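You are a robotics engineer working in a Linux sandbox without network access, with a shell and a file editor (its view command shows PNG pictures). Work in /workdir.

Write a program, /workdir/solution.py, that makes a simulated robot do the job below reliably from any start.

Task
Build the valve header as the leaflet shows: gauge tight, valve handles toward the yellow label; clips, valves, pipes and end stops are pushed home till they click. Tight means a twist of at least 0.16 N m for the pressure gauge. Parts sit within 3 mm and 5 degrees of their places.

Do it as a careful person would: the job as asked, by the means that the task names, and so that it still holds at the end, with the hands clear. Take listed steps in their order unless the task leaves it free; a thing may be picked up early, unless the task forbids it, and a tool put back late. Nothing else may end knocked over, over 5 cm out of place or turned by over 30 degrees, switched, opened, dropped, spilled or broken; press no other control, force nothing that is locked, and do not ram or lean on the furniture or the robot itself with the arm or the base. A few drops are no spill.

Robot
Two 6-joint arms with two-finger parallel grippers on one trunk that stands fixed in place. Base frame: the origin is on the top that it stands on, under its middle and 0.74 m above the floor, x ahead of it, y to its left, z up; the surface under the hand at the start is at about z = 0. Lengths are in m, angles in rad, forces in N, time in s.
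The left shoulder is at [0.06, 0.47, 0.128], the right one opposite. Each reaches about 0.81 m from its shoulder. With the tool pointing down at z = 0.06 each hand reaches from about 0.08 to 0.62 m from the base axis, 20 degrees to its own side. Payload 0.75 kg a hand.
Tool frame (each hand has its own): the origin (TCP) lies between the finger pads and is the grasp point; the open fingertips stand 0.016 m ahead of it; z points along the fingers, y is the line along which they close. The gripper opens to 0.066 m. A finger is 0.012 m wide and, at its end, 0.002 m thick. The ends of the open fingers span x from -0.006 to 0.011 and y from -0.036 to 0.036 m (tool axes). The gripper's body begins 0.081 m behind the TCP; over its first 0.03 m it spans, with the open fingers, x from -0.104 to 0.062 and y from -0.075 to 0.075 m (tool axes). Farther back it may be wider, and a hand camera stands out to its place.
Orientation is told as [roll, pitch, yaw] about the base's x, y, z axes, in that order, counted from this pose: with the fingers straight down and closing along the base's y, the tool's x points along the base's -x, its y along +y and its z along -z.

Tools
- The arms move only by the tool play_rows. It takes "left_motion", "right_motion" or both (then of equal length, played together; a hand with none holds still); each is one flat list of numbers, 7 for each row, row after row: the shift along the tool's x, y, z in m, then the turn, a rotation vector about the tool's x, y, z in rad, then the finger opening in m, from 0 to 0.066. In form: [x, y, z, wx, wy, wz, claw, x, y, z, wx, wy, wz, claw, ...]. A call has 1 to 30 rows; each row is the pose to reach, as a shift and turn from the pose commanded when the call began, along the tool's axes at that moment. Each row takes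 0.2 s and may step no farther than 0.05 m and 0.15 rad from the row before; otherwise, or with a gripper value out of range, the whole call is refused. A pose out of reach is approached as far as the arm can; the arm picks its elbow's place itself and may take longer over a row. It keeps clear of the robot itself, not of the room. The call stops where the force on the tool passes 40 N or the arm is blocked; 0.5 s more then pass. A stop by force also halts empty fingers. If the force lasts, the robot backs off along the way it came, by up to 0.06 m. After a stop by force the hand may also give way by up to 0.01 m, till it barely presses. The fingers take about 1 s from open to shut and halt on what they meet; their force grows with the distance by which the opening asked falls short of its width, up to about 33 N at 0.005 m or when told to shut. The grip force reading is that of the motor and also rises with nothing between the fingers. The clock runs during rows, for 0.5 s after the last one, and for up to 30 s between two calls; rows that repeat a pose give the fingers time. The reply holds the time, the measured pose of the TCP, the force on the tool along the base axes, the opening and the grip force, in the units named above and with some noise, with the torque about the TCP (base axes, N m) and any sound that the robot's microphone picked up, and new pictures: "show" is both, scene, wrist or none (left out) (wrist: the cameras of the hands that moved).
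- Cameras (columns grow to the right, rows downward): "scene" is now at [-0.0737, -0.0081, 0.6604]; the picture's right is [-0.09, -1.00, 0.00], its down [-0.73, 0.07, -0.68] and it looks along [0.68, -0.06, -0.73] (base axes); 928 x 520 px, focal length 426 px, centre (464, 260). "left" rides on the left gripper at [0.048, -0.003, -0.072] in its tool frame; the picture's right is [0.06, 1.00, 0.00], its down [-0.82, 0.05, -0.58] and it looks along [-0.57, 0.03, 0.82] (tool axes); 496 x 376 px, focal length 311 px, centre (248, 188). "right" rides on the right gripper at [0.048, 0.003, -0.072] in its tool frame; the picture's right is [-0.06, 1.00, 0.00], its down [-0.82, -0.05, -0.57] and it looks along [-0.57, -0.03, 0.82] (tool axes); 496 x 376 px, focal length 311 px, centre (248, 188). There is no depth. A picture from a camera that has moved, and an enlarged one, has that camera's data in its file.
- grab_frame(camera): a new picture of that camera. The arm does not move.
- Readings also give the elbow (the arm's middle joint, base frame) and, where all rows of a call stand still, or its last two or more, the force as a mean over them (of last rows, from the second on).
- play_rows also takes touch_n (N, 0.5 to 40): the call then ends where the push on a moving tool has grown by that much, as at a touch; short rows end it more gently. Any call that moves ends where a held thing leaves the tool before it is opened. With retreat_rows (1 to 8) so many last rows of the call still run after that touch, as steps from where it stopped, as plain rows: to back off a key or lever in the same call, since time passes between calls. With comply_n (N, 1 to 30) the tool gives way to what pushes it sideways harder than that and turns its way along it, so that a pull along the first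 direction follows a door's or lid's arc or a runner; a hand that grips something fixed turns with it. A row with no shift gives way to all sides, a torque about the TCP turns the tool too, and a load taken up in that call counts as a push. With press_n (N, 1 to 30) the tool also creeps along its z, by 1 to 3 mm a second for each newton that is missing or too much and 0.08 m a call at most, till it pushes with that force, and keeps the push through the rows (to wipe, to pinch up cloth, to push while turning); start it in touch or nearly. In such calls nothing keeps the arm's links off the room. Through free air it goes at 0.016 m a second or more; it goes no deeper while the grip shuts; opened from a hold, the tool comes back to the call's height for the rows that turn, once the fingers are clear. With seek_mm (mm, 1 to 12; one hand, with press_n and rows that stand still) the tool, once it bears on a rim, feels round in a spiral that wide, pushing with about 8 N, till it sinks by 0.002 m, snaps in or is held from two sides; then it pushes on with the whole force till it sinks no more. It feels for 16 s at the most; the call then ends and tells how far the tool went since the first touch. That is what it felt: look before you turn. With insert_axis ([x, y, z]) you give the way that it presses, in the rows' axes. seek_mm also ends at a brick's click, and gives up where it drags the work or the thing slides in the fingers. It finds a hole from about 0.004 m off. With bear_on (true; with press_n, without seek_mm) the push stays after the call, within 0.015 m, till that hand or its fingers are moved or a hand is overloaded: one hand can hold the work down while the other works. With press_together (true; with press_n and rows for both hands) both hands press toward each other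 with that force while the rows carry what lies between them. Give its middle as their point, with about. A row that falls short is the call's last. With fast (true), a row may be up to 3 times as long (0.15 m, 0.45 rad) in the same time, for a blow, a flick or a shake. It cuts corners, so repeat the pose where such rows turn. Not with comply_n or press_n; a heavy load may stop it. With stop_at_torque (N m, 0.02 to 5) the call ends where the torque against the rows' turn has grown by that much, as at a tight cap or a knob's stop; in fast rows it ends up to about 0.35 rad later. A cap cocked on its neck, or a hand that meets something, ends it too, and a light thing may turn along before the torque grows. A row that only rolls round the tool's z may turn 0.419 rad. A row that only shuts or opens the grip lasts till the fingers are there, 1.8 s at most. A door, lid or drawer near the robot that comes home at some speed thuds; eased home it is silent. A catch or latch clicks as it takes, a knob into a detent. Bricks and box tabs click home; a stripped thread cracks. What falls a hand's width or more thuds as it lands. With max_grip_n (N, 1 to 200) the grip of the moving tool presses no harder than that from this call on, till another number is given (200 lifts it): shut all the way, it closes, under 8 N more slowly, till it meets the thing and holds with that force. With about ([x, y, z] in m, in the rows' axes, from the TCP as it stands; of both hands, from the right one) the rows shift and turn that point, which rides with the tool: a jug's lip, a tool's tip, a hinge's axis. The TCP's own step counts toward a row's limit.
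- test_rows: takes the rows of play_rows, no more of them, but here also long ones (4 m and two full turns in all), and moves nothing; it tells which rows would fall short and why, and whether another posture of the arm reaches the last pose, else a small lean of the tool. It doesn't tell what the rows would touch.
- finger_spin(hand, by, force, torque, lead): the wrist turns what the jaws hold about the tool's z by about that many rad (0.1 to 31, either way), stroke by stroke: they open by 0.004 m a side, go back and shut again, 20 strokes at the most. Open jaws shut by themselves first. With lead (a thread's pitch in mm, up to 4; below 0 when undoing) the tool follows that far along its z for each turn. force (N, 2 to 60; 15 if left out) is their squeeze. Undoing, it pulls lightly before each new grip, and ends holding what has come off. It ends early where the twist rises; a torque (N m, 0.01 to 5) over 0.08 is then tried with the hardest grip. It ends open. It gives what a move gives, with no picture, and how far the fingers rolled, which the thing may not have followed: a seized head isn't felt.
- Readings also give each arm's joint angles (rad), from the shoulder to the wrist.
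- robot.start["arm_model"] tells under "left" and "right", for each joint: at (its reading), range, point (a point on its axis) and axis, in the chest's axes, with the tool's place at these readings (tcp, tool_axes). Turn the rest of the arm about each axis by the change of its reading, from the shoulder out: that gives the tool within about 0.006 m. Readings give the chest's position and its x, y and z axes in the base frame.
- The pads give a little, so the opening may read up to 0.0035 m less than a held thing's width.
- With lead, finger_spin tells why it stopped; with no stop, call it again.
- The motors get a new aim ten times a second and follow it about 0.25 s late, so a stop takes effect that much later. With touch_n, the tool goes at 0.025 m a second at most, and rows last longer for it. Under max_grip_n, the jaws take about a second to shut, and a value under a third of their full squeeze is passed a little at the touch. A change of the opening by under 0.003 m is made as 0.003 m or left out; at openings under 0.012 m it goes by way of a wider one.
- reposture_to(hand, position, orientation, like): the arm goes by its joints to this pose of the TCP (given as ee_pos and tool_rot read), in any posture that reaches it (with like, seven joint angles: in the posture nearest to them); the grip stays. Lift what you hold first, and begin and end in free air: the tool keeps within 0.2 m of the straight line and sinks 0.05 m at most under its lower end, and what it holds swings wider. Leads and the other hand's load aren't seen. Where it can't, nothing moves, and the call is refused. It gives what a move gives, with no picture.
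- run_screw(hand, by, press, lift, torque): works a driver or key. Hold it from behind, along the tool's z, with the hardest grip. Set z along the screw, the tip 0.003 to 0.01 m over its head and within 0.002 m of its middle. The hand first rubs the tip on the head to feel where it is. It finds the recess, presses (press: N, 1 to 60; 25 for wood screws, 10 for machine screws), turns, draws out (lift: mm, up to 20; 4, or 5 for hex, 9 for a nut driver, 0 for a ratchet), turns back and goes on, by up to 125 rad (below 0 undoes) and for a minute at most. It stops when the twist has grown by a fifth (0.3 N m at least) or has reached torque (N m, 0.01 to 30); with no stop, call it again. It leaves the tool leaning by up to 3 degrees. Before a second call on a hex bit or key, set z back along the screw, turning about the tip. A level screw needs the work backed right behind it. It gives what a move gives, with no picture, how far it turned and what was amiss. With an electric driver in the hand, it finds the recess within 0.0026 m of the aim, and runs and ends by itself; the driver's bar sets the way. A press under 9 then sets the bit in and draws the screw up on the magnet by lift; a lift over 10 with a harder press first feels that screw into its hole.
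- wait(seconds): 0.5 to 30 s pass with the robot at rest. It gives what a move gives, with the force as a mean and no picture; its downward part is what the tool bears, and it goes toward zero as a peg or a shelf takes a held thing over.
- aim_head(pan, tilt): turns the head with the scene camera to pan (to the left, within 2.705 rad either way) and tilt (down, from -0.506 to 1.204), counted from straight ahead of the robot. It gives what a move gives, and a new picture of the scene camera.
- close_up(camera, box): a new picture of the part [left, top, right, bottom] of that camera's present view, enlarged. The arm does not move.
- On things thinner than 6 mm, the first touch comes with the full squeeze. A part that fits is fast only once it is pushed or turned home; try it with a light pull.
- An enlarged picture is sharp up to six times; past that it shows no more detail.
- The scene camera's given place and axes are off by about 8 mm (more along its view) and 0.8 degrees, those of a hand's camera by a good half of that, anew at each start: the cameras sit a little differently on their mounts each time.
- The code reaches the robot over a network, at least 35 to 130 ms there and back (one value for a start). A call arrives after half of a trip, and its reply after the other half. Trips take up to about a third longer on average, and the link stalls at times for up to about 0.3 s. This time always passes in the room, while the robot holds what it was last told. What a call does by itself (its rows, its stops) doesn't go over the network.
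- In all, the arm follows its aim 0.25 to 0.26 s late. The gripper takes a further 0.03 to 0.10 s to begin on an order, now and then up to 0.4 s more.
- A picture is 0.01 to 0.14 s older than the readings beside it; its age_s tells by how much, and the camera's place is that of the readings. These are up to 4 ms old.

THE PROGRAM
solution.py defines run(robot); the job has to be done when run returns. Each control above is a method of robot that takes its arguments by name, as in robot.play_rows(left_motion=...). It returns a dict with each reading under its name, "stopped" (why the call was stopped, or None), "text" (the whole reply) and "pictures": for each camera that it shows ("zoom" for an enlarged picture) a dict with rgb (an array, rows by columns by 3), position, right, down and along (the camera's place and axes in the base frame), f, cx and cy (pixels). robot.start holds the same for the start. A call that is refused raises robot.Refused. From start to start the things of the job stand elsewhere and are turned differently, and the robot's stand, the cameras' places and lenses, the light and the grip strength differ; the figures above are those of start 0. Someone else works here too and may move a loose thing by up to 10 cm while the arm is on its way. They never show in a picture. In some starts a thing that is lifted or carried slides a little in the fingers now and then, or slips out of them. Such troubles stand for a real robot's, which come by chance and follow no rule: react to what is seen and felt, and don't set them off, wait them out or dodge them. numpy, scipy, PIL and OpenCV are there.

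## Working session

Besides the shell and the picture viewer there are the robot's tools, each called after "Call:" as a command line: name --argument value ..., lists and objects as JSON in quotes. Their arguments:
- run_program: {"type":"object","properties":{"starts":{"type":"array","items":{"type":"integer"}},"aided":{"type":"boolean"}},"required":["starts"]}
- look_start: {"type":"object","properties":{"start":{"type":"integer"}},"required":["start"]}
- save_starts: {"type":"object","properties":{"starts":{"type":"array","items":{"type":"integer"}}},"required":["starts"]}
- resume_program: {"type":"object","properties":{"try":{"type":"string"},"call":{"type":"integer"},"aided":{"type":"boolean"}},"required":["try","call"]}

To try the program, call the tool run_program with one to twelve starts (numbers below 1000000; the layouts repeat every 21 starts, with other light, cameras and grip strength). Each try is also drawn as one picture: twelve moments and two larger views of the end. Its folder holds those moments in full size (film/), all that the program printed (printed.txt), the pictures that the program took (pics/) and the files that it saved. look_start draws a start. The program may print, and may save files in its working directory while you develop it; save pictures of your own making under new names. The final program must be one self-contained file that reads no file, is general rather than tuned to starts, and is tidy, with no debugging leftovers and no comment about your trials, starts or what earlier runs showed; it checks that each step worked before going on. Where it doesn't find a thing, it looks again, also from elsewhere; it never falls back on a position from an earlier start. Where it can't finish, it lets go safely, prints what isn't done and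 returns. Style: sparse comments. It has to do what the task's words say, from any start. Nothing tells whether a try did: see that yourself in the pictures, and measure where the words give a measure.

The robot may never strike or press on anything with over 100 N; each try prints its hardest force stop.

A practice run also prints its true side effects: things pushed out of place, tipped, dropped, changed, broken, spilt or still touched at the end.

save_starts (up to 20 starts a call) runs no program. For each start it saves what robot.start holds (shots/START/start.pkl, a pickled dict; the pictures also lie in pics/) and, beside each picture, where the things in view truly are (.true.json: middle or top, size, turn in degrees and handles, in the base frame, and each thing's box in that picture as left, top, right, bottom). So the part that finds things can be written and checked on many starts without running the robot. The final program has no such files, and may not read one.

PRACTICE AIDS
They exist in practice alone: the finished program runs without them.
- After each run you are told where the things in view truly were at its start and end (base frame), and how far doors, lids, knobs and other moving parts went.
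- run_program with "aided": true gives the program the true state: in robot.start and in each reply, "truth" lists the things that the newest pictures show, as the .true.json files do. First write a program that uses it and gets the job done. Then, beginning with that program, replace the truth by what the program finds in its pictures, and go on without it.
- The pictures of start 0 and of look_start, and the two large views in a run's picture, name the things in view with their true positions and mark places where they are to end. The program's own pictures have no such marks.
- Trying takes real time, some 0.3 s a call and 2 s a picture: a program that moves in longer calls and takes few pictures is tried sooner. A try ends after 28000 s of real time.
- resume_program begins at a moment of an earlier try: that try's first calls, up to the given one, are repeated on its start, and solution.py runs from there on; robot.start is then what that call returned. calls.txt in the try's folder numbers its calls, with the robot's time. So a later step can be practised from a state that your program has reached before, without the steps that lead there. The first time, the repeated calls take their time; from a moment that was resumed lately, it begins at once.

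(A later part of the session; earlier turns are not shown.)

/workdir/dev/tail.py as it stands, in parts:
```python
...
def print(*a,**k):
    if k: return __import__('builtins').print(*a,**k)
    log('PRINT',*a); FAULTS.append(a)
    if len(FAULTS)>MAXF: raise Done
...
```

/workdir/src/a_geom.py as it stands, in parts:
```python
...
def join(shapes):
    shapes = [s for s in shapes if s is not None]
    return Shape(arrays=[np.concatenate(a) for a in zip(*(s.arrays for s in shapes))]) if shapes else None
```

```bash
cd /workdir; G(){ grep -v "locate" runs/040_start$1/log.txt | awk -v a=$2 -v b=$3 '{n=substr($1,2)+0; if(n>=a&&n<=b) print}' | cut -c1-175; echo; }; G 45 505 530; G 46 69 76; G 51 58 80; G 51 104 124; G 51 715 730; G 52 108 124
```

```text
[505] SAVED red pipe 505 true[ 424. -126.  160.] 149.0 1 t=878 real=1092 robot=926
[505] plan white pipe left w 16 firm True cost 1.1 z [-3.9 -6.7 -6.3] at [451.7 186.8  56.5] 3s
[508]   spot white pipe [ 1.5  0.2 -0. ][-1.  -0.4 -0. ]
[509]     slide [-0.4 -0.8 -1.1][ 0.1 -0.  -0.2] F [ 2.6 -0.5 -0.7] load 0.0
[511]   spot white pipe False
[511] PRINT white pipe: the white pipe is not to be seen
[515]   inspect white pipe 2 None (array([451.1, 187.4,  56.5]), array([-0.1, -0.1, 10. ]))
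[515] plan white pipe left w 16 firm True cost 1.1 z [ 2.1 -7.4 -6.4] at [451.1 187.4  56.5] 4s
[518]   spot white pipe False
[518] PRINT white pipe: the white pipe is not to be seen
[522]   inspect white pipe 2 None (array([451. , 187.4,  56.5]), array([-0.1, -0.1, 10. ]))
[522] plan white pipe left w 16 firm True cost 1.4 z [ 7.1  0.  -7. ] at [451.  187.4  56.5] 7s
[526]   spot white pipe [-0.3 -0.7  0.3][-0.4  0.3 -0. ]
[527]     slide [-0.1 -0.7  0.3][-0.3  0.2  0.1] F [ 0.1 -0.4 -1.4] load 0.0
[529]   spot white pipe [ 0.2 -0.  -0. ][-0.  0. -0.]
[530]     slide [1.  1.4 2. ][-0.1 -0.3  0.1] F [ 1.  -0.2  0.9] load 0.0

[70]   spot first clip [-4.   0.6  0. ][2.1 3.6 0.1]
[71]     slide [ 0.9 -0.4  1.4][ 0.3 -0.  -0.3] F [9.6 3.2 0.9] load 0.0
[73]   spot first clip [ 0.1  1.9 -1.5][ 6.4 -4.3 -3.5]
[74]     slide [3.5 0.  5.9][ 0.2 -1.1 -0. ] F [2.3 0.7 0.4] load 0.0
[75]     slide [ 3.  -0.1  5.8][ 0.2 -0.8  0. ] F [6.3 1.4 2.4] load 0.0
[75] PRINT first clip: the fingers do not get round the first clip
[76]     jaws 64.9 -> 65.2 0.0

[59]   held 0.43 off [ 1.1  1.9 -1.4] tilt [-0.1 -0.1] yaw -0.0 dgrip [-0.1  0.   0.1][ 0.1  0.  -0. ] true[427. -13.  97.] 90.0 1
[60]     slide [ 1.4 -0.1  2.3][-0.2 -0.3 -0.2] F [-1.8  1.4 -7.8] load 5.3
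[62]   held 0.43 off [ 1.5 -1.   0.9] tilt [-0.2  0.2] yaw -0.6 dgrip [ 0. -0. -0.][0. 0. 0.] true[427. -15.  99.] 90.0 1
[63]     slide [0.5 0.1 1.1][-0.2 -0.1  0. ] F [ 3.6 -4.2 -4.9] load 5.3
[65]   held 0.42 off [ 0.9 -1.1 -0.4] tilt [-0.1  0.5] yaw -0.5 dgrip [-0.1  0.1  0.2][-0.1  0.  -0. ] true[426. -15.  98.] 90.0 1
[66]     tap [0. 0.] -> [-0.9  1.9 17.2] F [-3.2  4.8 -7.6]
[66] NOTE feel header True 1
[67]     slide [ 0.3 -0.3  1.1][-0.2 -0.1  0.1] F [ 2.4 -1.7 -5.8] load 5.3
[68]     jaws 28.799999999999997 -> 29.2 0.1
[69]     slide [ 0.4  0.9 -0.5][0.1 0.2 0.1] F [ 0.2 -0.2 -1.8] load 0.0
[72] NOTE seated header None 0.39 0.15 [-0.1  1.5 -2. ][ 0.1 -0.1 -0. ] False
[72] PRINT header: it does not sit in its place
[77]   inspect header 3 None (array([429.4,  -5.4,  53.8]), array([ 0.1,  0.1, 10. ]))
[78]   inspect red pipe 1 None False
[80]   inspect second clip 4 None (array([497.1, 221.5,  26.1]), array([-0., -0., 10.]))

[104]     slide [ 0.2 -0.4  1.5][-0.1 -0.   0. ] F [ 4.4 -4.3 -4.1] load 5.3
[105]     jaws 39.3 -> 39.8 0.0
[106]     slide [ 1.2  0.6 -0.5][0.  0.  0.3] F [-2.5  1.1 -1.7] load 0.0
[108] NOTE seated header True 0.45 0.52 [-0.  -0.8 -0.7][ 0. -0. -0.] true[426.  40.  66.] 90.0 0
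[111]   inspect red pipe 1 None False
[113]   inspect red pipe 0 None False
[113] SAVED header 113 true[426.  40.  66.] 90.0 0 t=181 real=280 robot=207
[113] plan first clip right w 45.0 firm True cost 13.7 z [ 2.3  7.9 -5.6] at [632.7 -25.2  26.3] 1s
[116]   spot first clip [ 0.6 -0.1 -0.5][ 2.6 -0.2 -0.5]
[117]     slide [0.3 0.7 1.6][ 0.  -0.2 -0.1] F [ 8.5  3.4 -1.3] load 0.0
[119]   spot first clip [-1.3 -1.5  0.4][0.7 0.8 7.8]
[119] PRINT first clip: out of reach
[120]     jaws 69.1 -> 66.0 0.2
[121]     slide [-1.8  0.1 -2.6][-0.   0.3  0.3] F [-6.9 -2.7 -2.3] load 0.0

[715]     slide [-0.6 -0.3 -0.1][-0.   0.  -0.2] F [-0.5 -0.3 -1.1] load 0.0
[717]   spot blue stop [ 0.2 -0.   0.1][ 0.  -0.2  0. ]
[718]     slide [ 0.5 -0.4  0.1][-0.1  0.   0.1] F [ 1.4 -0.6  0.2] load 0.0
[719]     jaws 0 -> 22.4 32.3
[720]     slide [0.7 0.5 0.3][ 0.  -0.3 -0. ] F [ 3.3  0.7 -2.6] load 0.1
[721]   grip 0.47 w22.4 [ 0.2 -0.  -0.6][0.1 0.  0.1] true[ 489. -315.   38.] -173.0 1
[721]  put True [430.1  82.9 187. ] z [ 1.7  6.1 -7.7] 0s
[723]   grip 0.47 w22.4 [-0.1  0.1  0.2][-0.5  0.  -0.4] true[426.  83. 222.] -173.0 0
[725]     slide [ 1.4  0.1 -0.4][ 0.1  0.1 -0. ] F [7.3 9.8 3.5] load 0.1
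[727]   held 0.55 off [ 2.2  2.7 -0.1] tilt [-1.  -5.8] yaw -0.6 dgrip [ 1.6 -0.2  1.2][0.4 5.8 0.3] true[428.  81. 220.] -174.0 1
[727] PRINT blue stop: out of reach
[728]  put False [ 560.  -100.    13.5] z [ 2.8  4.8 -8.3] 3s
[730]   grip 0.53 w22.4 [-0.2 -0.1  0.2][0.1 0.  0.1] true[ 556. -102.   54.] 172.0 6

[108]     slide [ 0.7 -0.3  0.7][-0.  -0.   0.1] F [ 0.6  1.2 -7.4] load 5.3
[110]   held 0.16 off [-0.1 -1.1 -1.3] tilt [-0.1  0.3] yaw 1.5 dgrip [-0.4 -0.3 -0.6][ 1.6 -0.  -1. ] true[432.  40.  96.] 69.0 3
[111]     slide [-0.9 -0.4 -2.2][-0.2  0.2  0.1] F [-0.6  0.4 -6.9] load 5.3
[113]   held 0.17 off [-1.3  0.5 -2.8] tilt [0.1 0.2] yaw 0.7 dgrip [-0.2 -0.1 -0.2][ 0.8 -0.  -0.5] true[431.  41.  95.] 68.0 3
[114]     slide [ 0.6 -1.9  0.4][-0.2 -0.1 -0.2] F [ 0.  -1.7 -7.7] load 5.3
[116]   held 0.18 off [ 0.6 -0.9 -0.3] tilt [-0.1  0.3] yaw 0.2 dgrip [-0.2 -0.1 -0.2][ 0.6 -0.  -0.5] true[432.  40.  97.] 66.0 3
[117]     tap [0. 0.] -> [-0.4 -0.  17.3] F [ 0.4 -0.4 -9.1]
[117] NOTE feel header True 1
[118]     slide [-0.2  0.5 -0.8][-0.   0.1  0.1] F [ 1.   0.7 -8. ] load 5.3
[119]     jaws 28.6 -> 28.2 0.0
[120]     slide [ 2.4 -0.2  3. ][ 0.5  0.  -0.4] F [ 0.7 -1.7 -0.8] load 0.0
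[123] NOTE seated header None 0.33 0.02 [-0.   0.2 -0.4][-0.1 -0.   0. ] False
[123] PRINT header: it does not sit in its place
```

```bash
cd /workdir; cat dev/mont.py; ls runs/040_start51 | grep -E "seat" ; ls runs/040_start52 | grep seat; ls runs/040_start45 | grep -E "05(11|18)"
```

```text
import sys, cv2, numpy as np
FIT=__name__=='__main__'
def mont(files,out,cols,scale=1.0,crop=None,labels=None):
    import os; ims=[]; files=[f for f in files if not isinstance(f,str) or os.path.exists(f)]
    for i,f in enumerate(files):
        im=cv2.imread(f) if isinstance(f,str) else f.copy()
        if crop: im=im[crop[1]:crop[3],crop[0]:crop[2]]
        im=cv2.resize(im,None,fx=scale,fy=scale,interpolation=cv2.INTER_AREA if scale<1 else cv2.INTER_CUBIC)
        if scale>0 and im.shape[1]>scale*620: im=cv2.resize(im,None,fx=scale*600/im.shape[1],fy=scale*600/im.shape[1],interpolation=cv2.INTER_AREA) if isinstance(f,str) and FIT else im
        t=labels[i] if labels else (f[-22:] if isinstance(f,str) else str(i))
        cv2.putText(im,t,(3,14),0,0.45,(0,0,0),3); cv2.putText(im,t,(3,14),0,0.45,(0,255,255),1)
        ims.append(im)
    h=max(i.shape[0] for i in ims); w=max(i.shape[1] for i in ims)
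    rows=(len(ims)+cols-1)//cols
    M=np.zeros((rows*h,cols*w,3),np.uint8)
    for k,im in enumerate(ims):
        M[k//cols*h:k//cols*h+im.shape[0],k%cols*w:k%cols*w+im.shape[1]]=im
    cv2.imwrite(out,M)
if __name__=='__main__':
    mont(sys.argv[4:],sys.argv[1],int(sys.argv[2]),float(sys.argv[3]))
o0072_seat0.jpg
o0108_seat0.jpg
o0285_seat0.jpg
o0123_seat0.jpg
o0151_seat0.jpg
o0311_seat0.jpg
p0511_zoom.png
p0518_zoom.png
```

```bash
cd /workdir; G(){ grep -v "locate" runs/040_start$1/log.txt | awk -v a=$2 -v b=$3 '{n=substr($1,2)+0; if(n>=a&&n<=b) print}' | cut -c1-175; echo; }; G 51 29 57 | grep -v "^\[[0-9]*\]   [a-z]* [a-z]* (arr"; G 52 30 108 | grep -v "slide\|jaws\|bear"
```

```text
[29] lens right [ 0.2  5.9 -3.8][ 0.3 -0.4  0.2] [-1.1 -0.2  0.4  2.4  0.6 -0.3] [ 4.   1.6 -0.2]
[30] SAVED prep 30  t=59 real=100 robot=54
[30] plan header left w 15.8 firm True cost 4.4 z [ 6.8 -1.9 -7.1] at [578.7  47.4  30.1] 2s
[34]   spot header [  7.7 -13.3   1.5][-0.1 -0.  -0.1]
[34] PRINT header: the header does not lie as thought
[39]   inspect red pipe 1 None False
[41]   inspect red pipe 0 None False
[41] plan header left w 15.8 firm True cost 6.6 z [ 6.8 -1.9 -7.1] at [586.5  34.1  31.7] 2s
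[45]   spot header [ 0.5 -1.2 -0.4][ 1.1 -0.1  0.5]
[46]     slide [-0.4  1.2  0.5][-0.1  0.3  0.1] F [-5.4  5.2 -0.3] load 0.0
[48]   spot header [-0.5  0.1 -0.4][-0.   0.2 -0.2]
[49]     slide [ 0.7  0.7 -0.9][ 0.2 -0.  -0.2] F [ 3.4 -2.8 -1. ] load 0.0
[50]     jaws 0 -> 15.3 32.0
[51]     slide [-2.3 -4.4 -0.1][-0.4  0.2 -0.4] F [ 1.3 -1.6 -0.1] load 0.0
[52]     slide [ 0.4  0.7 -1.1][ 0.3 -0.1 -0.3] F [ 5.5 -6.2 -6.7] load 5.3
[53]   grip 0.39 w15.3 [ 0.5  0.1 -0.1][ 0.2  0.  -0.1] true[518.  41.  76.] 90.0 0
[53]  put True [429.9  51.6  57.5] z [ 6.8 -1.9 -7.1] 0s
[55]   grip 0.42 w15.3 [ 0. -0.  0.][-0.  0.  0.] true[423. -14. 102.] 90.0 1
[57]     slide [ 1.2  2.4 -0.5][ 0.3 -0.1  0.4] F [-2.1  2.2 -8.1] load 5.3

[31] lens right [ 3.2 -2.4 -4.5][ 0.1 -0.4  0.2] [-2.2  0.1 -0.3  6.2 -1.6  0.9] [-4.9 -4.  -1.9]
[32] SAVED prep 32  t=56 real=99 robot=53
[32] plan header left w 15.8 firm True cost 28.0 z [ 7.5 -3.4 -5.7] at [629.3 -19.7  30.4] 1s
[35]   spot header [ 2.1  0.  -0.9][ 0.2 -0.6  1.2]
[38]   spot header [ 1.  -0.4 -0.1][-0.1 -0.1 -0.3]
[44]   grip 0.36 w15.1 [-3.6  0.4  1.1][ 0.3 -5.   1. ] true[519.  13.  75.] -99.0 3
[44]  put False [429.1  50.3  57.5] z [ 7.5 -2.  -6.2] 0s
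[46]   grip 0.33 w15.1 [0.  0.1 0.1][-0.  -0.   0.1] true[421.  60. 103.] -90.0 2
[50]   held 0.34 off [ 1.2 -0.4 -5.5] tilt [ 0.2 -0.8] yaw 180.0 dgrip [-0.1 -0.   0. ][ 0. -0. -0.] true[425.  59.  95.] -90.0 2
[53]   held 0.33 off [-0.6 -0.4  0.4] tilt [-0.   0.2] yaw 179.4 dgrip [ 0.2  0.  -0.1][ 0.1 -0.   0.1] true[424.  60. 100.] -91.0 2
[54]     tap [0. 0.] -> [-0.  -1.  20.6] F [ 2.4 -4.2 -7.2]
[54] NOTE feel header True 1
[57] plan header right w 25.4 firm True cost 21.3 z [ 0.   5.6 -8.3] at [429.2  53.3  57.5] 1s
[61]   spot header [-0.3  1.2 -0.4][-0.2 -0.2 -0.1]
[64]   spot header [-0.3  1.  -0.1][ 0.1 -0.  -0. ]
[69]   grip 0.39 w25.7 [ 1.7 -0.  -1.4][-0.  -0.  -0.1] true[425.  60. 101.] -90.0 0
[69]  put False [ 377.9 -377.9   16. ] z [ 3.9 -4.  -8.3] 1s
[72]   grip 0.37 w25.7 [-0.1  0.1  0.1][-0.2 -0.   0.7] true[ 384. -388.   62.] 135.0 0
[78] plan header right w 15.8 firm True cost 4.5 z [ 1.8  6.8 -7.1] at [ 380.7 -381.    16.6] 1s
[81]   spot header [ 0.3 -1.4 -0.7][ 0.1 -0.2  0.4]
[84]   spot header [ 0.1 -0.5 -0.6][-0.1  0.1 -0.1]
[89]   grip 0.36 w15.5 [ 0.1 -0.1 -0.3][ 0.1  0.  -0.2] true[ 383. -388.   63.] 136.0 0
[89]  put True [429.1  50.3  57.5] z [ 6.1  3.5 -7.1] 0s
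[93]   grip 0.17 w15.1 [-2.6 -0.7 -1.1][ 1.4 -4.4 -0.5] true[427.  40.  98.] 75.0 2
[97]   held 0.15 off [ 1.8 -2.1  0.4] tilt [-0.   0.4] yaw -0.6 dgrip [0. 0. 0.][ 0.  0. -0.] true[434.  39.  95.] 73.0 2
[100]   held 0.15 off [-0.4  2.1  1.7] tilt [-0.1 -0.5] yaw -0.3 dgrip [0. 0. 0.][ 0.  0. -0.] true[431.  43.  96.] 73.0 1
[103]   held 0.16 off [-0.9 -2.4 -1.4] tilt [-0.5  1.3] yaw 2.5 dgrip [-0.9 -0.1 -0.3][ 1.7 -0.  -2.6] true[431.  40.  94.] 73.0 2
[104]     tap [0. 0.] -> [-1.8  2.8 20.2] F [ 1.8  4.2 -8. ]
[104] NOTE feel header True 1
[107]   grip 0.18 w15.1 [-5.1 -0.3 -1.4][  1.1 -10.4  -0.5] true[430.  48. 100.] 71.0 10
```

```bash
cd /workdir; cat dev/moves.py | head -30; python3 dev/moves.py 040_start{44,45,46,47,50,51,52,53} 2>&1 | cut -c1-200 | head -50; sed -n 88,95p runs/040_start52/calls.txt | cut -c1-150
```

```text
exec(open('/workdir/dev/rep.py').read())
for d in sorted(d for p in sys.argv[1:] for d in glob.glob('/workdir/runs/'+p+'*')):
    run=os.path.basename(d)
    if not os.path.exists(d+'/episodes.pkl'): continue
    last={}; touched=set()
    for e in episodes(run):
        L=pickle.loads(e['head'])[0]
        for h in L['hands']:
            if h['held']: touched.add(h['held'].replace('first ','').replace('second ',''))
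        for t in things(e):
            n=t['name']; c=np.array(t['centre'])*1e3
            if 'clip' in n: continue
            if n in last and norm(c-last[n][0])>8 and not any(all(w in n for w in k.split()) for k in touched): print(run,last[n][1],e['n'],n,last[n][0],c)
            last[n]=c,e['n']
040_start46 38 43 pressure gauge [519. 201.  25.] [511. 204.  25.]
040_start50 553 555 red end stop [ 521. -336.   11.] [ 454. -364.   11.]
040_start51 29 33 brass header [575.  41.  39.] [582. -28.  39.]
88 151.8 s play_rows
89 151.9 s close_up
90 159.2 s play_rows
91 165.7 s play_rows
92 166.9 s play_rows
93 166.9 s close_up
94 167.2 s grab_frame
95 169.1 s play_rows
```

```bash
cd /workdir; cat src/c_vision.py
```

```text
# ---------------------------------------------------------------- pictures

def ramp(v, lo, hi):
    return np.clip((v - lo) / (hi - lo), 0, 1)


def exposure(rgb):
    """How bright the plywood and the table top are in a picture."""
    r, g, b = rgb[::4, ::4].reshape(-1, 3).T + .005
    wood = (np.abs(g / r - .88) < .05) & (np.abs(b / r - .68) < .1) & (r > .3)
    table = (g / r > 1.05) & (g / r < 1.3) & (np.abs(b / g - 1) < .07) & (g > .3)
    levels = np.r_[g[wood], g[table] / .92]
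    return np.percentile(levels, 60) if len(levels) > .04 * len(g) else .72


def stuff_maps(rgb):
    """How much each pixel looks like each material, from 0 to 1."""
    rgb = cv2.GaussianBlur(rgb, (0, 0), .8)
    h, s, v = cv2.split(cv2.cvtColor(rgb, cv2.COLOR_RGB2HSV))
    r, g, b = cv2.split(cv2.GaussianBlur(rgb, (0, 0), 1.) + .02)
    h = np.where(h > 300, h - 360, h)
    lit, dull = ramp(v * s, .03, .09), ramp(v * s, .16, .09)
    shade = v / np.float32(exposure(rgb))
    green, cool = np.clip(np.log(g * g / r / b) / 2, .005, .06), np.log(b / r)
    return {
        RED: ramp(s, .45, .62) * ramp(h, 16, 9) * ramp(h, -40, -25) * lit,
        BLUE: ramp(s, .35, .52) * ramp(h, 195, 205) * ramp(h, 260, 245) * lit,
        WHITE: ramp(s, .25, .14) * ramp(v, .38, .65) * ramp(r / g, .92, .98),
        BRASS: np.maximum(ramp(s, .54, .7) * ramp(h, 27, 33) * (1 - dull), ramp(v, .88, .95) * ramp(h, 43, 47) * ramp(s, .25, .36)) * ramp(h, 68, 58),
        COPPER: ramp(s, .54, .7) * ramp(h, 8, 14) * ramp(h, 33, 27) * (1 - dull),
        BLACK: ramp(shade, .55, .32) * dull,
        GREY: ramp(shade + 7.5 * (green - .035) + .3 * ramp(cool, .02, -.1), .85, .62) * dull,
    }


def sample(image, uv):
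    uv = uv.astype(np.float32)
    return cv2.remap(image, uv[..., 0], uv[..., 1], cv2.INTER_LINEAR, borderMode=cv2.BORDER_REPLICATE)


def white_balance(rgb):
    """Gains that give the board's plywood its usual tint."""
    c = rgb[::3, ::3].reshape(-1, 3) + 1e-3
    g, b = c[:, 1] / c[:, 0], c[:, 2] / c[:, 0]
    wood = (c[:, 0] > 100) & (c[:, 0] < 250) & (b > .5) & (b < .86) & (g < 1.03) & (g / b > 1.15) & (g / b < 1.45)
    if wood.mean() < .02:
        return np.ones(3)
    gain = np.array([1, .88 / np.median(g[wood]), .68 / np.median(b[wood])])
    return gain / gain.min()


class View:
    """A picture with its camera; T is the camera's pose in the frame that is fitted in."""

    def __init__(self, picture, gain=1.):
        self.raw = picture['rgb']
        self.rgb = np.minimum(self.raw * (gain / 255.), 1).astype(np.float32)
        self.f = picture['f']
        self.centre = np.array([picture['cx'], picture['cy']]) - .5
        self.size = np.array(self.rgb.shape[1::-1])
        self.told = pose(np.array(picture['position']) * 1e3, frame(picture['along'], picture['right']))
        self.T = self.told
        self.stuff = stuff_maps(self.rgb)
        self.smooth = cv2.GaussianBlur(np.sqrt(self.rgb + .02), (0, 0), .9)
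        gx, gy = (cv2.Sobel(self.smooth, -1, a, 1 - a, scale=1 / 8) for a in (1, 0))
        xx, yy, xy = ((a * b).sum(-1) for a, b in ((gx, gx), (gy, gy), (gx, gy)))
        self.lines = np.dstack([xx - yy, 2 * xy]) / (xx + yy + 4e-4)[..., None]
        self.fields = {}

    @property
    def eye(self):
        return self.T[:3, 3]

    def project(self, P):
        L = (P - self.eye) @ self.T[:3, :3]
        return self.centre + self.f * L[..., :2] / np.maximum(L[..., 2:], 1)

    def depth(self, P):
        return (P - self.eye) @ self.T[:3, 2]

    def rays(self, uv):
        d = (np.asarray(uv, float) - self.centre) / self.f
        return d @ self.T[:3, :2].T + self.T[:3, 2]

    def on_level(self, uv, z):
        d = self.rays(uv)
        return self.eye + d * (z - self.eye[2]) / d[..., 2:]

    def inside(self, uv, margin=3):
        return ((uv > margin) & (uv < self.size - 1 - margin)).all(-1)

    def paint(self, shape, scale):
        """The pixels that a shape covers, in the picture shrunk by scale."""
        mask = np.zeros(np.round(self.size[::-1] / scale).astype(int), np.uint8)
        for P in shape.hulls():
            if self.depth(P).min() > 5:
                uv = np.clip((self.project(P) + .5) / scale - .5, -1e4, 1e4)
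                cv2.fillConvexPoly(mask, cv2.convexHull(np.round(uv * 4).astype(np.int32)), 1, shift=2)
        return mask

    def field(self, stuff, blur, uv):
        """Slope of a material's map, or doubled edge direction, about 1 on a clean edge."""
        k = 1 if blur < 3 else 2 if blur < 6 else 4
        if (stuff, blur) not in self.fields:
            m = self.lines if stuff is None else self.stuff[stuff]
            m = cv2.GaussianBlur(cv2.resize(m, None, fx=1 / k, fy=1 / k, interpolation=cv2.INTER_AREA), (0, 0), blur / k)
            if stuff is not None:
                m = np.dstack([cv2.Sobel(m, -1, a, 1 - a) for a in (1, 0)])
            self.fields[stuff, blur] = m * np.float32(.5 + blur / 2 if stuff is None else (blur + .3) * 2.5 / 8 / k)
        return sample(self.fields[stuff, blur], (uv + .5) / k - .5)


class Edges:
    """The visible edge points of a shape in a view, with the material on either side."""

    def __init__(self, view, shape, others=None, most=500):
        self.view = view
        k, u, d = shape.outline(view.eye)
        P = shape.points(k, u)
        keep = np.flatnonzero(view.inside(view.project(P)) & (view.depth(P) > 15))
        keep = keep[shape.cast(view.eye, P[keep], .08)[1] > 1 - .4 / view.depth(P[keep])]
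        if len(keep) > 1.5 * most:
            keep = keep[np.linspace(0, len(keep) - 1, int(1.5 * most)).astype(int)]
        k, u, d, P = k[keep], u[keep], d[keep], P[keep]
        uv, z = view.project(P), view.depth(P)
        t = view.project(P + .1 * np.einsum('nij,nj->ni', shape.R[k], d)) - uv
        n = unit(np.c_[-t[:, 1], t[:, 0]])
        good = np.linalg.norm(t, axis=1) * z / view.f > .02
        whole = shape + others
        sides = []
        for s in (-1, 1):
            first, far = whole.cast(view.eye, view.eye + view.rays(uv + 2 * s * n) * z[:, None])
            sides.append(np.where(np.isfinite(far), whole.stuff[first], -1))
            good &= ~((first >= len(shape.kind)) & (far < 1 - 6 / z))
        self.k, self.u, self.P, self.uv, self.z, self.n = (a[good] for a in (k, u, P, uv, z, n))
        self.behind, self.ahead = sides[0][good], sides[1][good]
        self.border = self.behind != self.ahead
        self.count = len(self.P)

    def slope(self, about):
        """Pixel shift of each point for a shift and a turn of the shape about a point."""
        R = self.view.T[:3, :3]
        xy = (self.uv - self.view.centre) / self.view.f
        J = (R.T[None, :2] - xy[..., None] * R[:, 2]) * (self.view.f / self.z)[:, None, None]
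        return np.concatenate([J, np.cross((self.P - about)[:, None], J)], -1)

    def support(self, uv, blur, pick=slice(None)):
        """How well the picture shows these edges at the places uv (points by tries by 2)."""
        n, behind, ahead = self.n[pick], self.behind[pick], self.ahead[pick]
        n = n.astype(np.float32)[:, None]
        e = self.view.field(None, blur, uv)
        plain = e[..., 0] * (n[..., 0] ** 2 - n[..., 1] ** 2) + e[..., 1] * 2 * n[..., 0] * n[..., 1]
        out = .4 * np.clip(plain, -.3, 1)
        signed, count = np.zeros_like(out), np.zeros((len(out), 1), np.float32)
        for stuff in self.view.stuff:
            sign = (ahead == stuff).astype(np.float32) - (behind == stuff)
            i = np.flatnonzero(sign)
            if len(i):
                g = self.view.field(stuff, blur, uv[i])
                signed[i] += sign[i, None] * (g[..., 0] * n[i, :, 0] + g[..., 1] * n[i, :, 1])
                count[i] += 1
        return out + .6 * np.clip(signed / np.sqrt(np.maximum(count, 1)), -.5, 1)

    def measure(self, reach):
        """Offset along the normal to the likeliest edge near each point, and its weight."""
        steps = np.arange(-np.ceil(reach) - 1, np.ceil(reach) + 1.1, .5)
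        uv = self.uv[:, None] + steps[:, None] * self.n[:, None]
        colour = sample(self.view.smooth, uv)
        g = np.linalg.norm(colour[:, 2:] - colour[:, :-2], axis=-1)
        fit = np.maximum(self.support(uv[:, 2:-2], 1.5), 0)
        mid = g[:, 1:-1]
        merit = fit * mid / (mid + .02) * ((mid >= g[:, 2:]) & (mid >= g[:, :-2]))
        i = (merit * np.exp(-(steps[2:-2] / reach) ** 2)).argmax(1)
        j = np.arange(self.count)
        a, b, c = g[j, i], g[j, i + 1], g[j, i + 2]
        return steps[i + 2] + .25 * np.clip((c - a) / (2 * b - a - c + 1e-9), -1, 1), merit[j, i]


def leeway(shift, spin, axes=np.eye(3)):
    """Six columns that span the likely shifts (mm) and turns (degrees) along the given axes."""
    S = np.zeros((6, 6))
    S[:3, :3] = axes[:3, :3] * shift
    S[3:, 3:] = axes[:3, :3] * spin * DEG
    return S


def moved_cov(cov, by):
    """A covariance of shift and turn, told for a point that lies by so much from the present one."""
    A = np.eye(6)
    A[:3, 3:] = np.cross(np.eye(3), by).T
    return A @ cov @ A.T


class Fit:
    """Pose of a shape from its edges in one or more views, starting from a guess T and a leeway."""

    def __init__(self, views, shape, T, S, others=None, about=(0, 0, 0), search=True, tries=500):
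        self.views, self.shape, self.others, self.S = views, shape, others, S
        self.start, self.about = T, apply(T, about)
        self.x = np.zeros(6)
        self.score, self.count, self.explained, self.cov = 0., 0, 0., S @ S.T
        if search:
            self.search(tries)
        self.refine((5, 3, 2, 1.5) if search else (7, 4, 2.5, 1.5))

    @property
    def T(self):
        m = self.S @ self.x
        return shifted(turn(m[3:], self.about), m[:3]) @ self.start

    def edges(self, most=500):
        shape = self.shape.at(self.T)
        found = [Edges(v, shape, self.others, most) for v in self.views]
        pivot = self.about + (self.S @ self.x)[:3]
        return [(e, e.slope(pivot) @ self.S) for e in found if e.count]

    def search(self, tries):
        swarm, shrink = None, 1.
        for blur in (12, 6, 6, 3, 3, 1.5):
            seen = self.edges(130)
            if not seen:
                return
            J = np.concatenate([j for _, j in seen])
            size = np.sqrt((J ** 2).sum(1).mean(0)) + 1e-6
            if swarm is None:
                if blur > 3 and size.max() < 1.2 * blur:
                    continue
                swarm = RNG.normal(size=(3 * tries, 6))
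            else:
                jitter = RNG.normal(size=(tries, 6)) * np.minimum(.7 * blur / size, shrink)
                jitter[:len(swarm)] = 0
                swarm = np.resize(swarm, (tries, 6)) + jitter
            shrink *= .7
            score = 0
            for e, j in seen:
                uv = e.uv[:, None] + (j @ (swarm - self.x).T).transpose(0, 2, 1)
                score = score + e.support(uv, blur).sum(0)
            score = score / len(J) - .004 * (swarm ** 2).sum(1)
            swarm = swarm[np.argsort(-score)[:tries // 12]]
            self.x = swarm[0].copy()

    def refine(self, reaches):
        for reach in reaches:
            seen = self.edges()
            if not seen:
                self.score, self.count, self.explained = 0., 0, 0.
                return
            J = np.concatenate([np.einsum('ni,nij->nj', e.n, j) for e, j in seen])
            off, merit = (np.concatenate(a) for a in zip(*(e.measure(reach) for e, _ in seen)))
            step = np.zeros(6)
            for _ in range(5):
                miss = off - J @ step
                w = merit / (1 + (miss / (reach / 2.5)) ** 2) ** 2 * min(1, 150 / len(J))
                H = J.T @ (w[:, None] * J) + np.eye(6)
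                step = np.linalg.solve(H, J.T @ (w * off) - self.x)
            self.x = self.x + step
        hit = merit * np.exp(-(miss / 1.5) ** 2)
        border = np.concatenate([e.border for e, _ in seen])
        self.count = int(border.sum())
        self.score = float(hit.sum() / (self.count + .4 * (len(J) - self.count) + 10))
        self.cov = self.S @ np.linalg.inv(H) @ self.S.T
        crowd = np.concatenate([np.exp(-cdist(e.uv, e.uv, 'sqeuclidean') / 100).sum(1) for e, _ in seen])
        self.explained = float(((hit - .08) / crowd).sum())
```

```bash
cd /workdir; for r in 52 50 51 53; do echo == $r; grep -E "^\[[0-9]+\] (plan|  grip|  held)" runs/040_start$r/log.txt | python3 -c "
import sys,re
for l in sys.stdin:
    if ' plan ' in l: p=' '.join(l.split()[2:7]); continue
    s=l[l.index('dgrip'):] if 'dgrip' in l else l.split(']',1)[1]
    g=[list(map(float,x.split())) for x in re.findall(r'\[([^\]]*)\]',s)[:2]]
    sc=float(l.split()[2])
    if max(map(abs,g[0]))>4 or max(map(abs,g[1]))>5 or sc<.2: print(p,'|',re.sub(r'\s+',' ',l)[:150])
" | head -24; done
```

```text
== 52
header right w 15.8 firm | [93] grip 0.17 w15.1 [-2.6 -0.7 -1.1][ 1.4 -4.4 -0.5] true[427. 40. 98.] 75.0 2 
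header right w 15.8 firm | [97] held 0.15 off [ 1.8 -2.1 0.4] tilt [-0. 0.4] yaw -0.6 dgrip [0. 0. 0.][ 0. 0. -0.] true[434. 39. 95.] 73.0 2 
header right w 15.8 firm | [100] held 0.15 off [-0.4 2.1 1.7] tilt [-0.1 -0.5] yaw -0.3 dgrip [0. 0. 0.][ 0. 0. -0.] true[431. 43. 96.] 73.0 1 
header right w 15.8 firm | [103] held 0.16 off [-0.9 -2.4 -1.4] tilt [-0.5 1.3] yaw 2.5 dgrip [-0.9 -0.1 -0.3][ 1.7 -0. -2.6] true[431. 40. 94.] 73.0 2 
header right w 15.8 firm | [107] grip 0.18 w15.1 [-5.1 -0.3 -1.4][ 1.1 -10.4 -0.5] true[430. 48. 100.] 71.0 10 
header right w 15.8 firm | [110] held 0.16 off [-0.1 -1.1 -1.3] tilt [-0.1 0.3] yaw 1.5 dgrip [-0.4 -0.3 -0.6][ 1.6 -0. -1. ] true[432. 40. 96.] 69.0 3 
header right w 15.8 firm | [113] held 0.17 off [-1.3 0.5 -2.8] tilt [0.1 0.2] yaw 0.7 dgrip [-0.2 -0.1 -0.2][ 0.8 -0. -0.5] true[431. 41. 95.] 68.0 3 
header right w 15.8 firm | [116] held 0.18 off [ 0.6 -0.9 -0.3] tilt [-0.1 0.3] yaw 0.2 dgrip [-0.2 -0.1 -0.2][ 0.6 -0. -0.5] true[432. 40. 97.] 66.0 3 
== 50
gauge left w 50.0 firm | [176] grip 0.19 w48.8 [-2.8 -0. 2.5][ 0.3 -0.8 -0.4] true[533. 476. 32.] 0.0 90 
== 51
blue stop right w 24 | [727] held 0.55 off [ 2.2 2.7 -0.1] tilt [-1. -5.8] yaw -0.6 dgrip [ 1.6 -0.2 1.2][0.4 5.8 0.3] true[428. 81. 220.] -174.0 1 
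== 53
red pipe left w 16 | [500] grip 0.34 w14.3 [-7. 3. -6.8][ -1.5 -11.2 -1.9] true[423. -23. 193.] 119.0 10 
```

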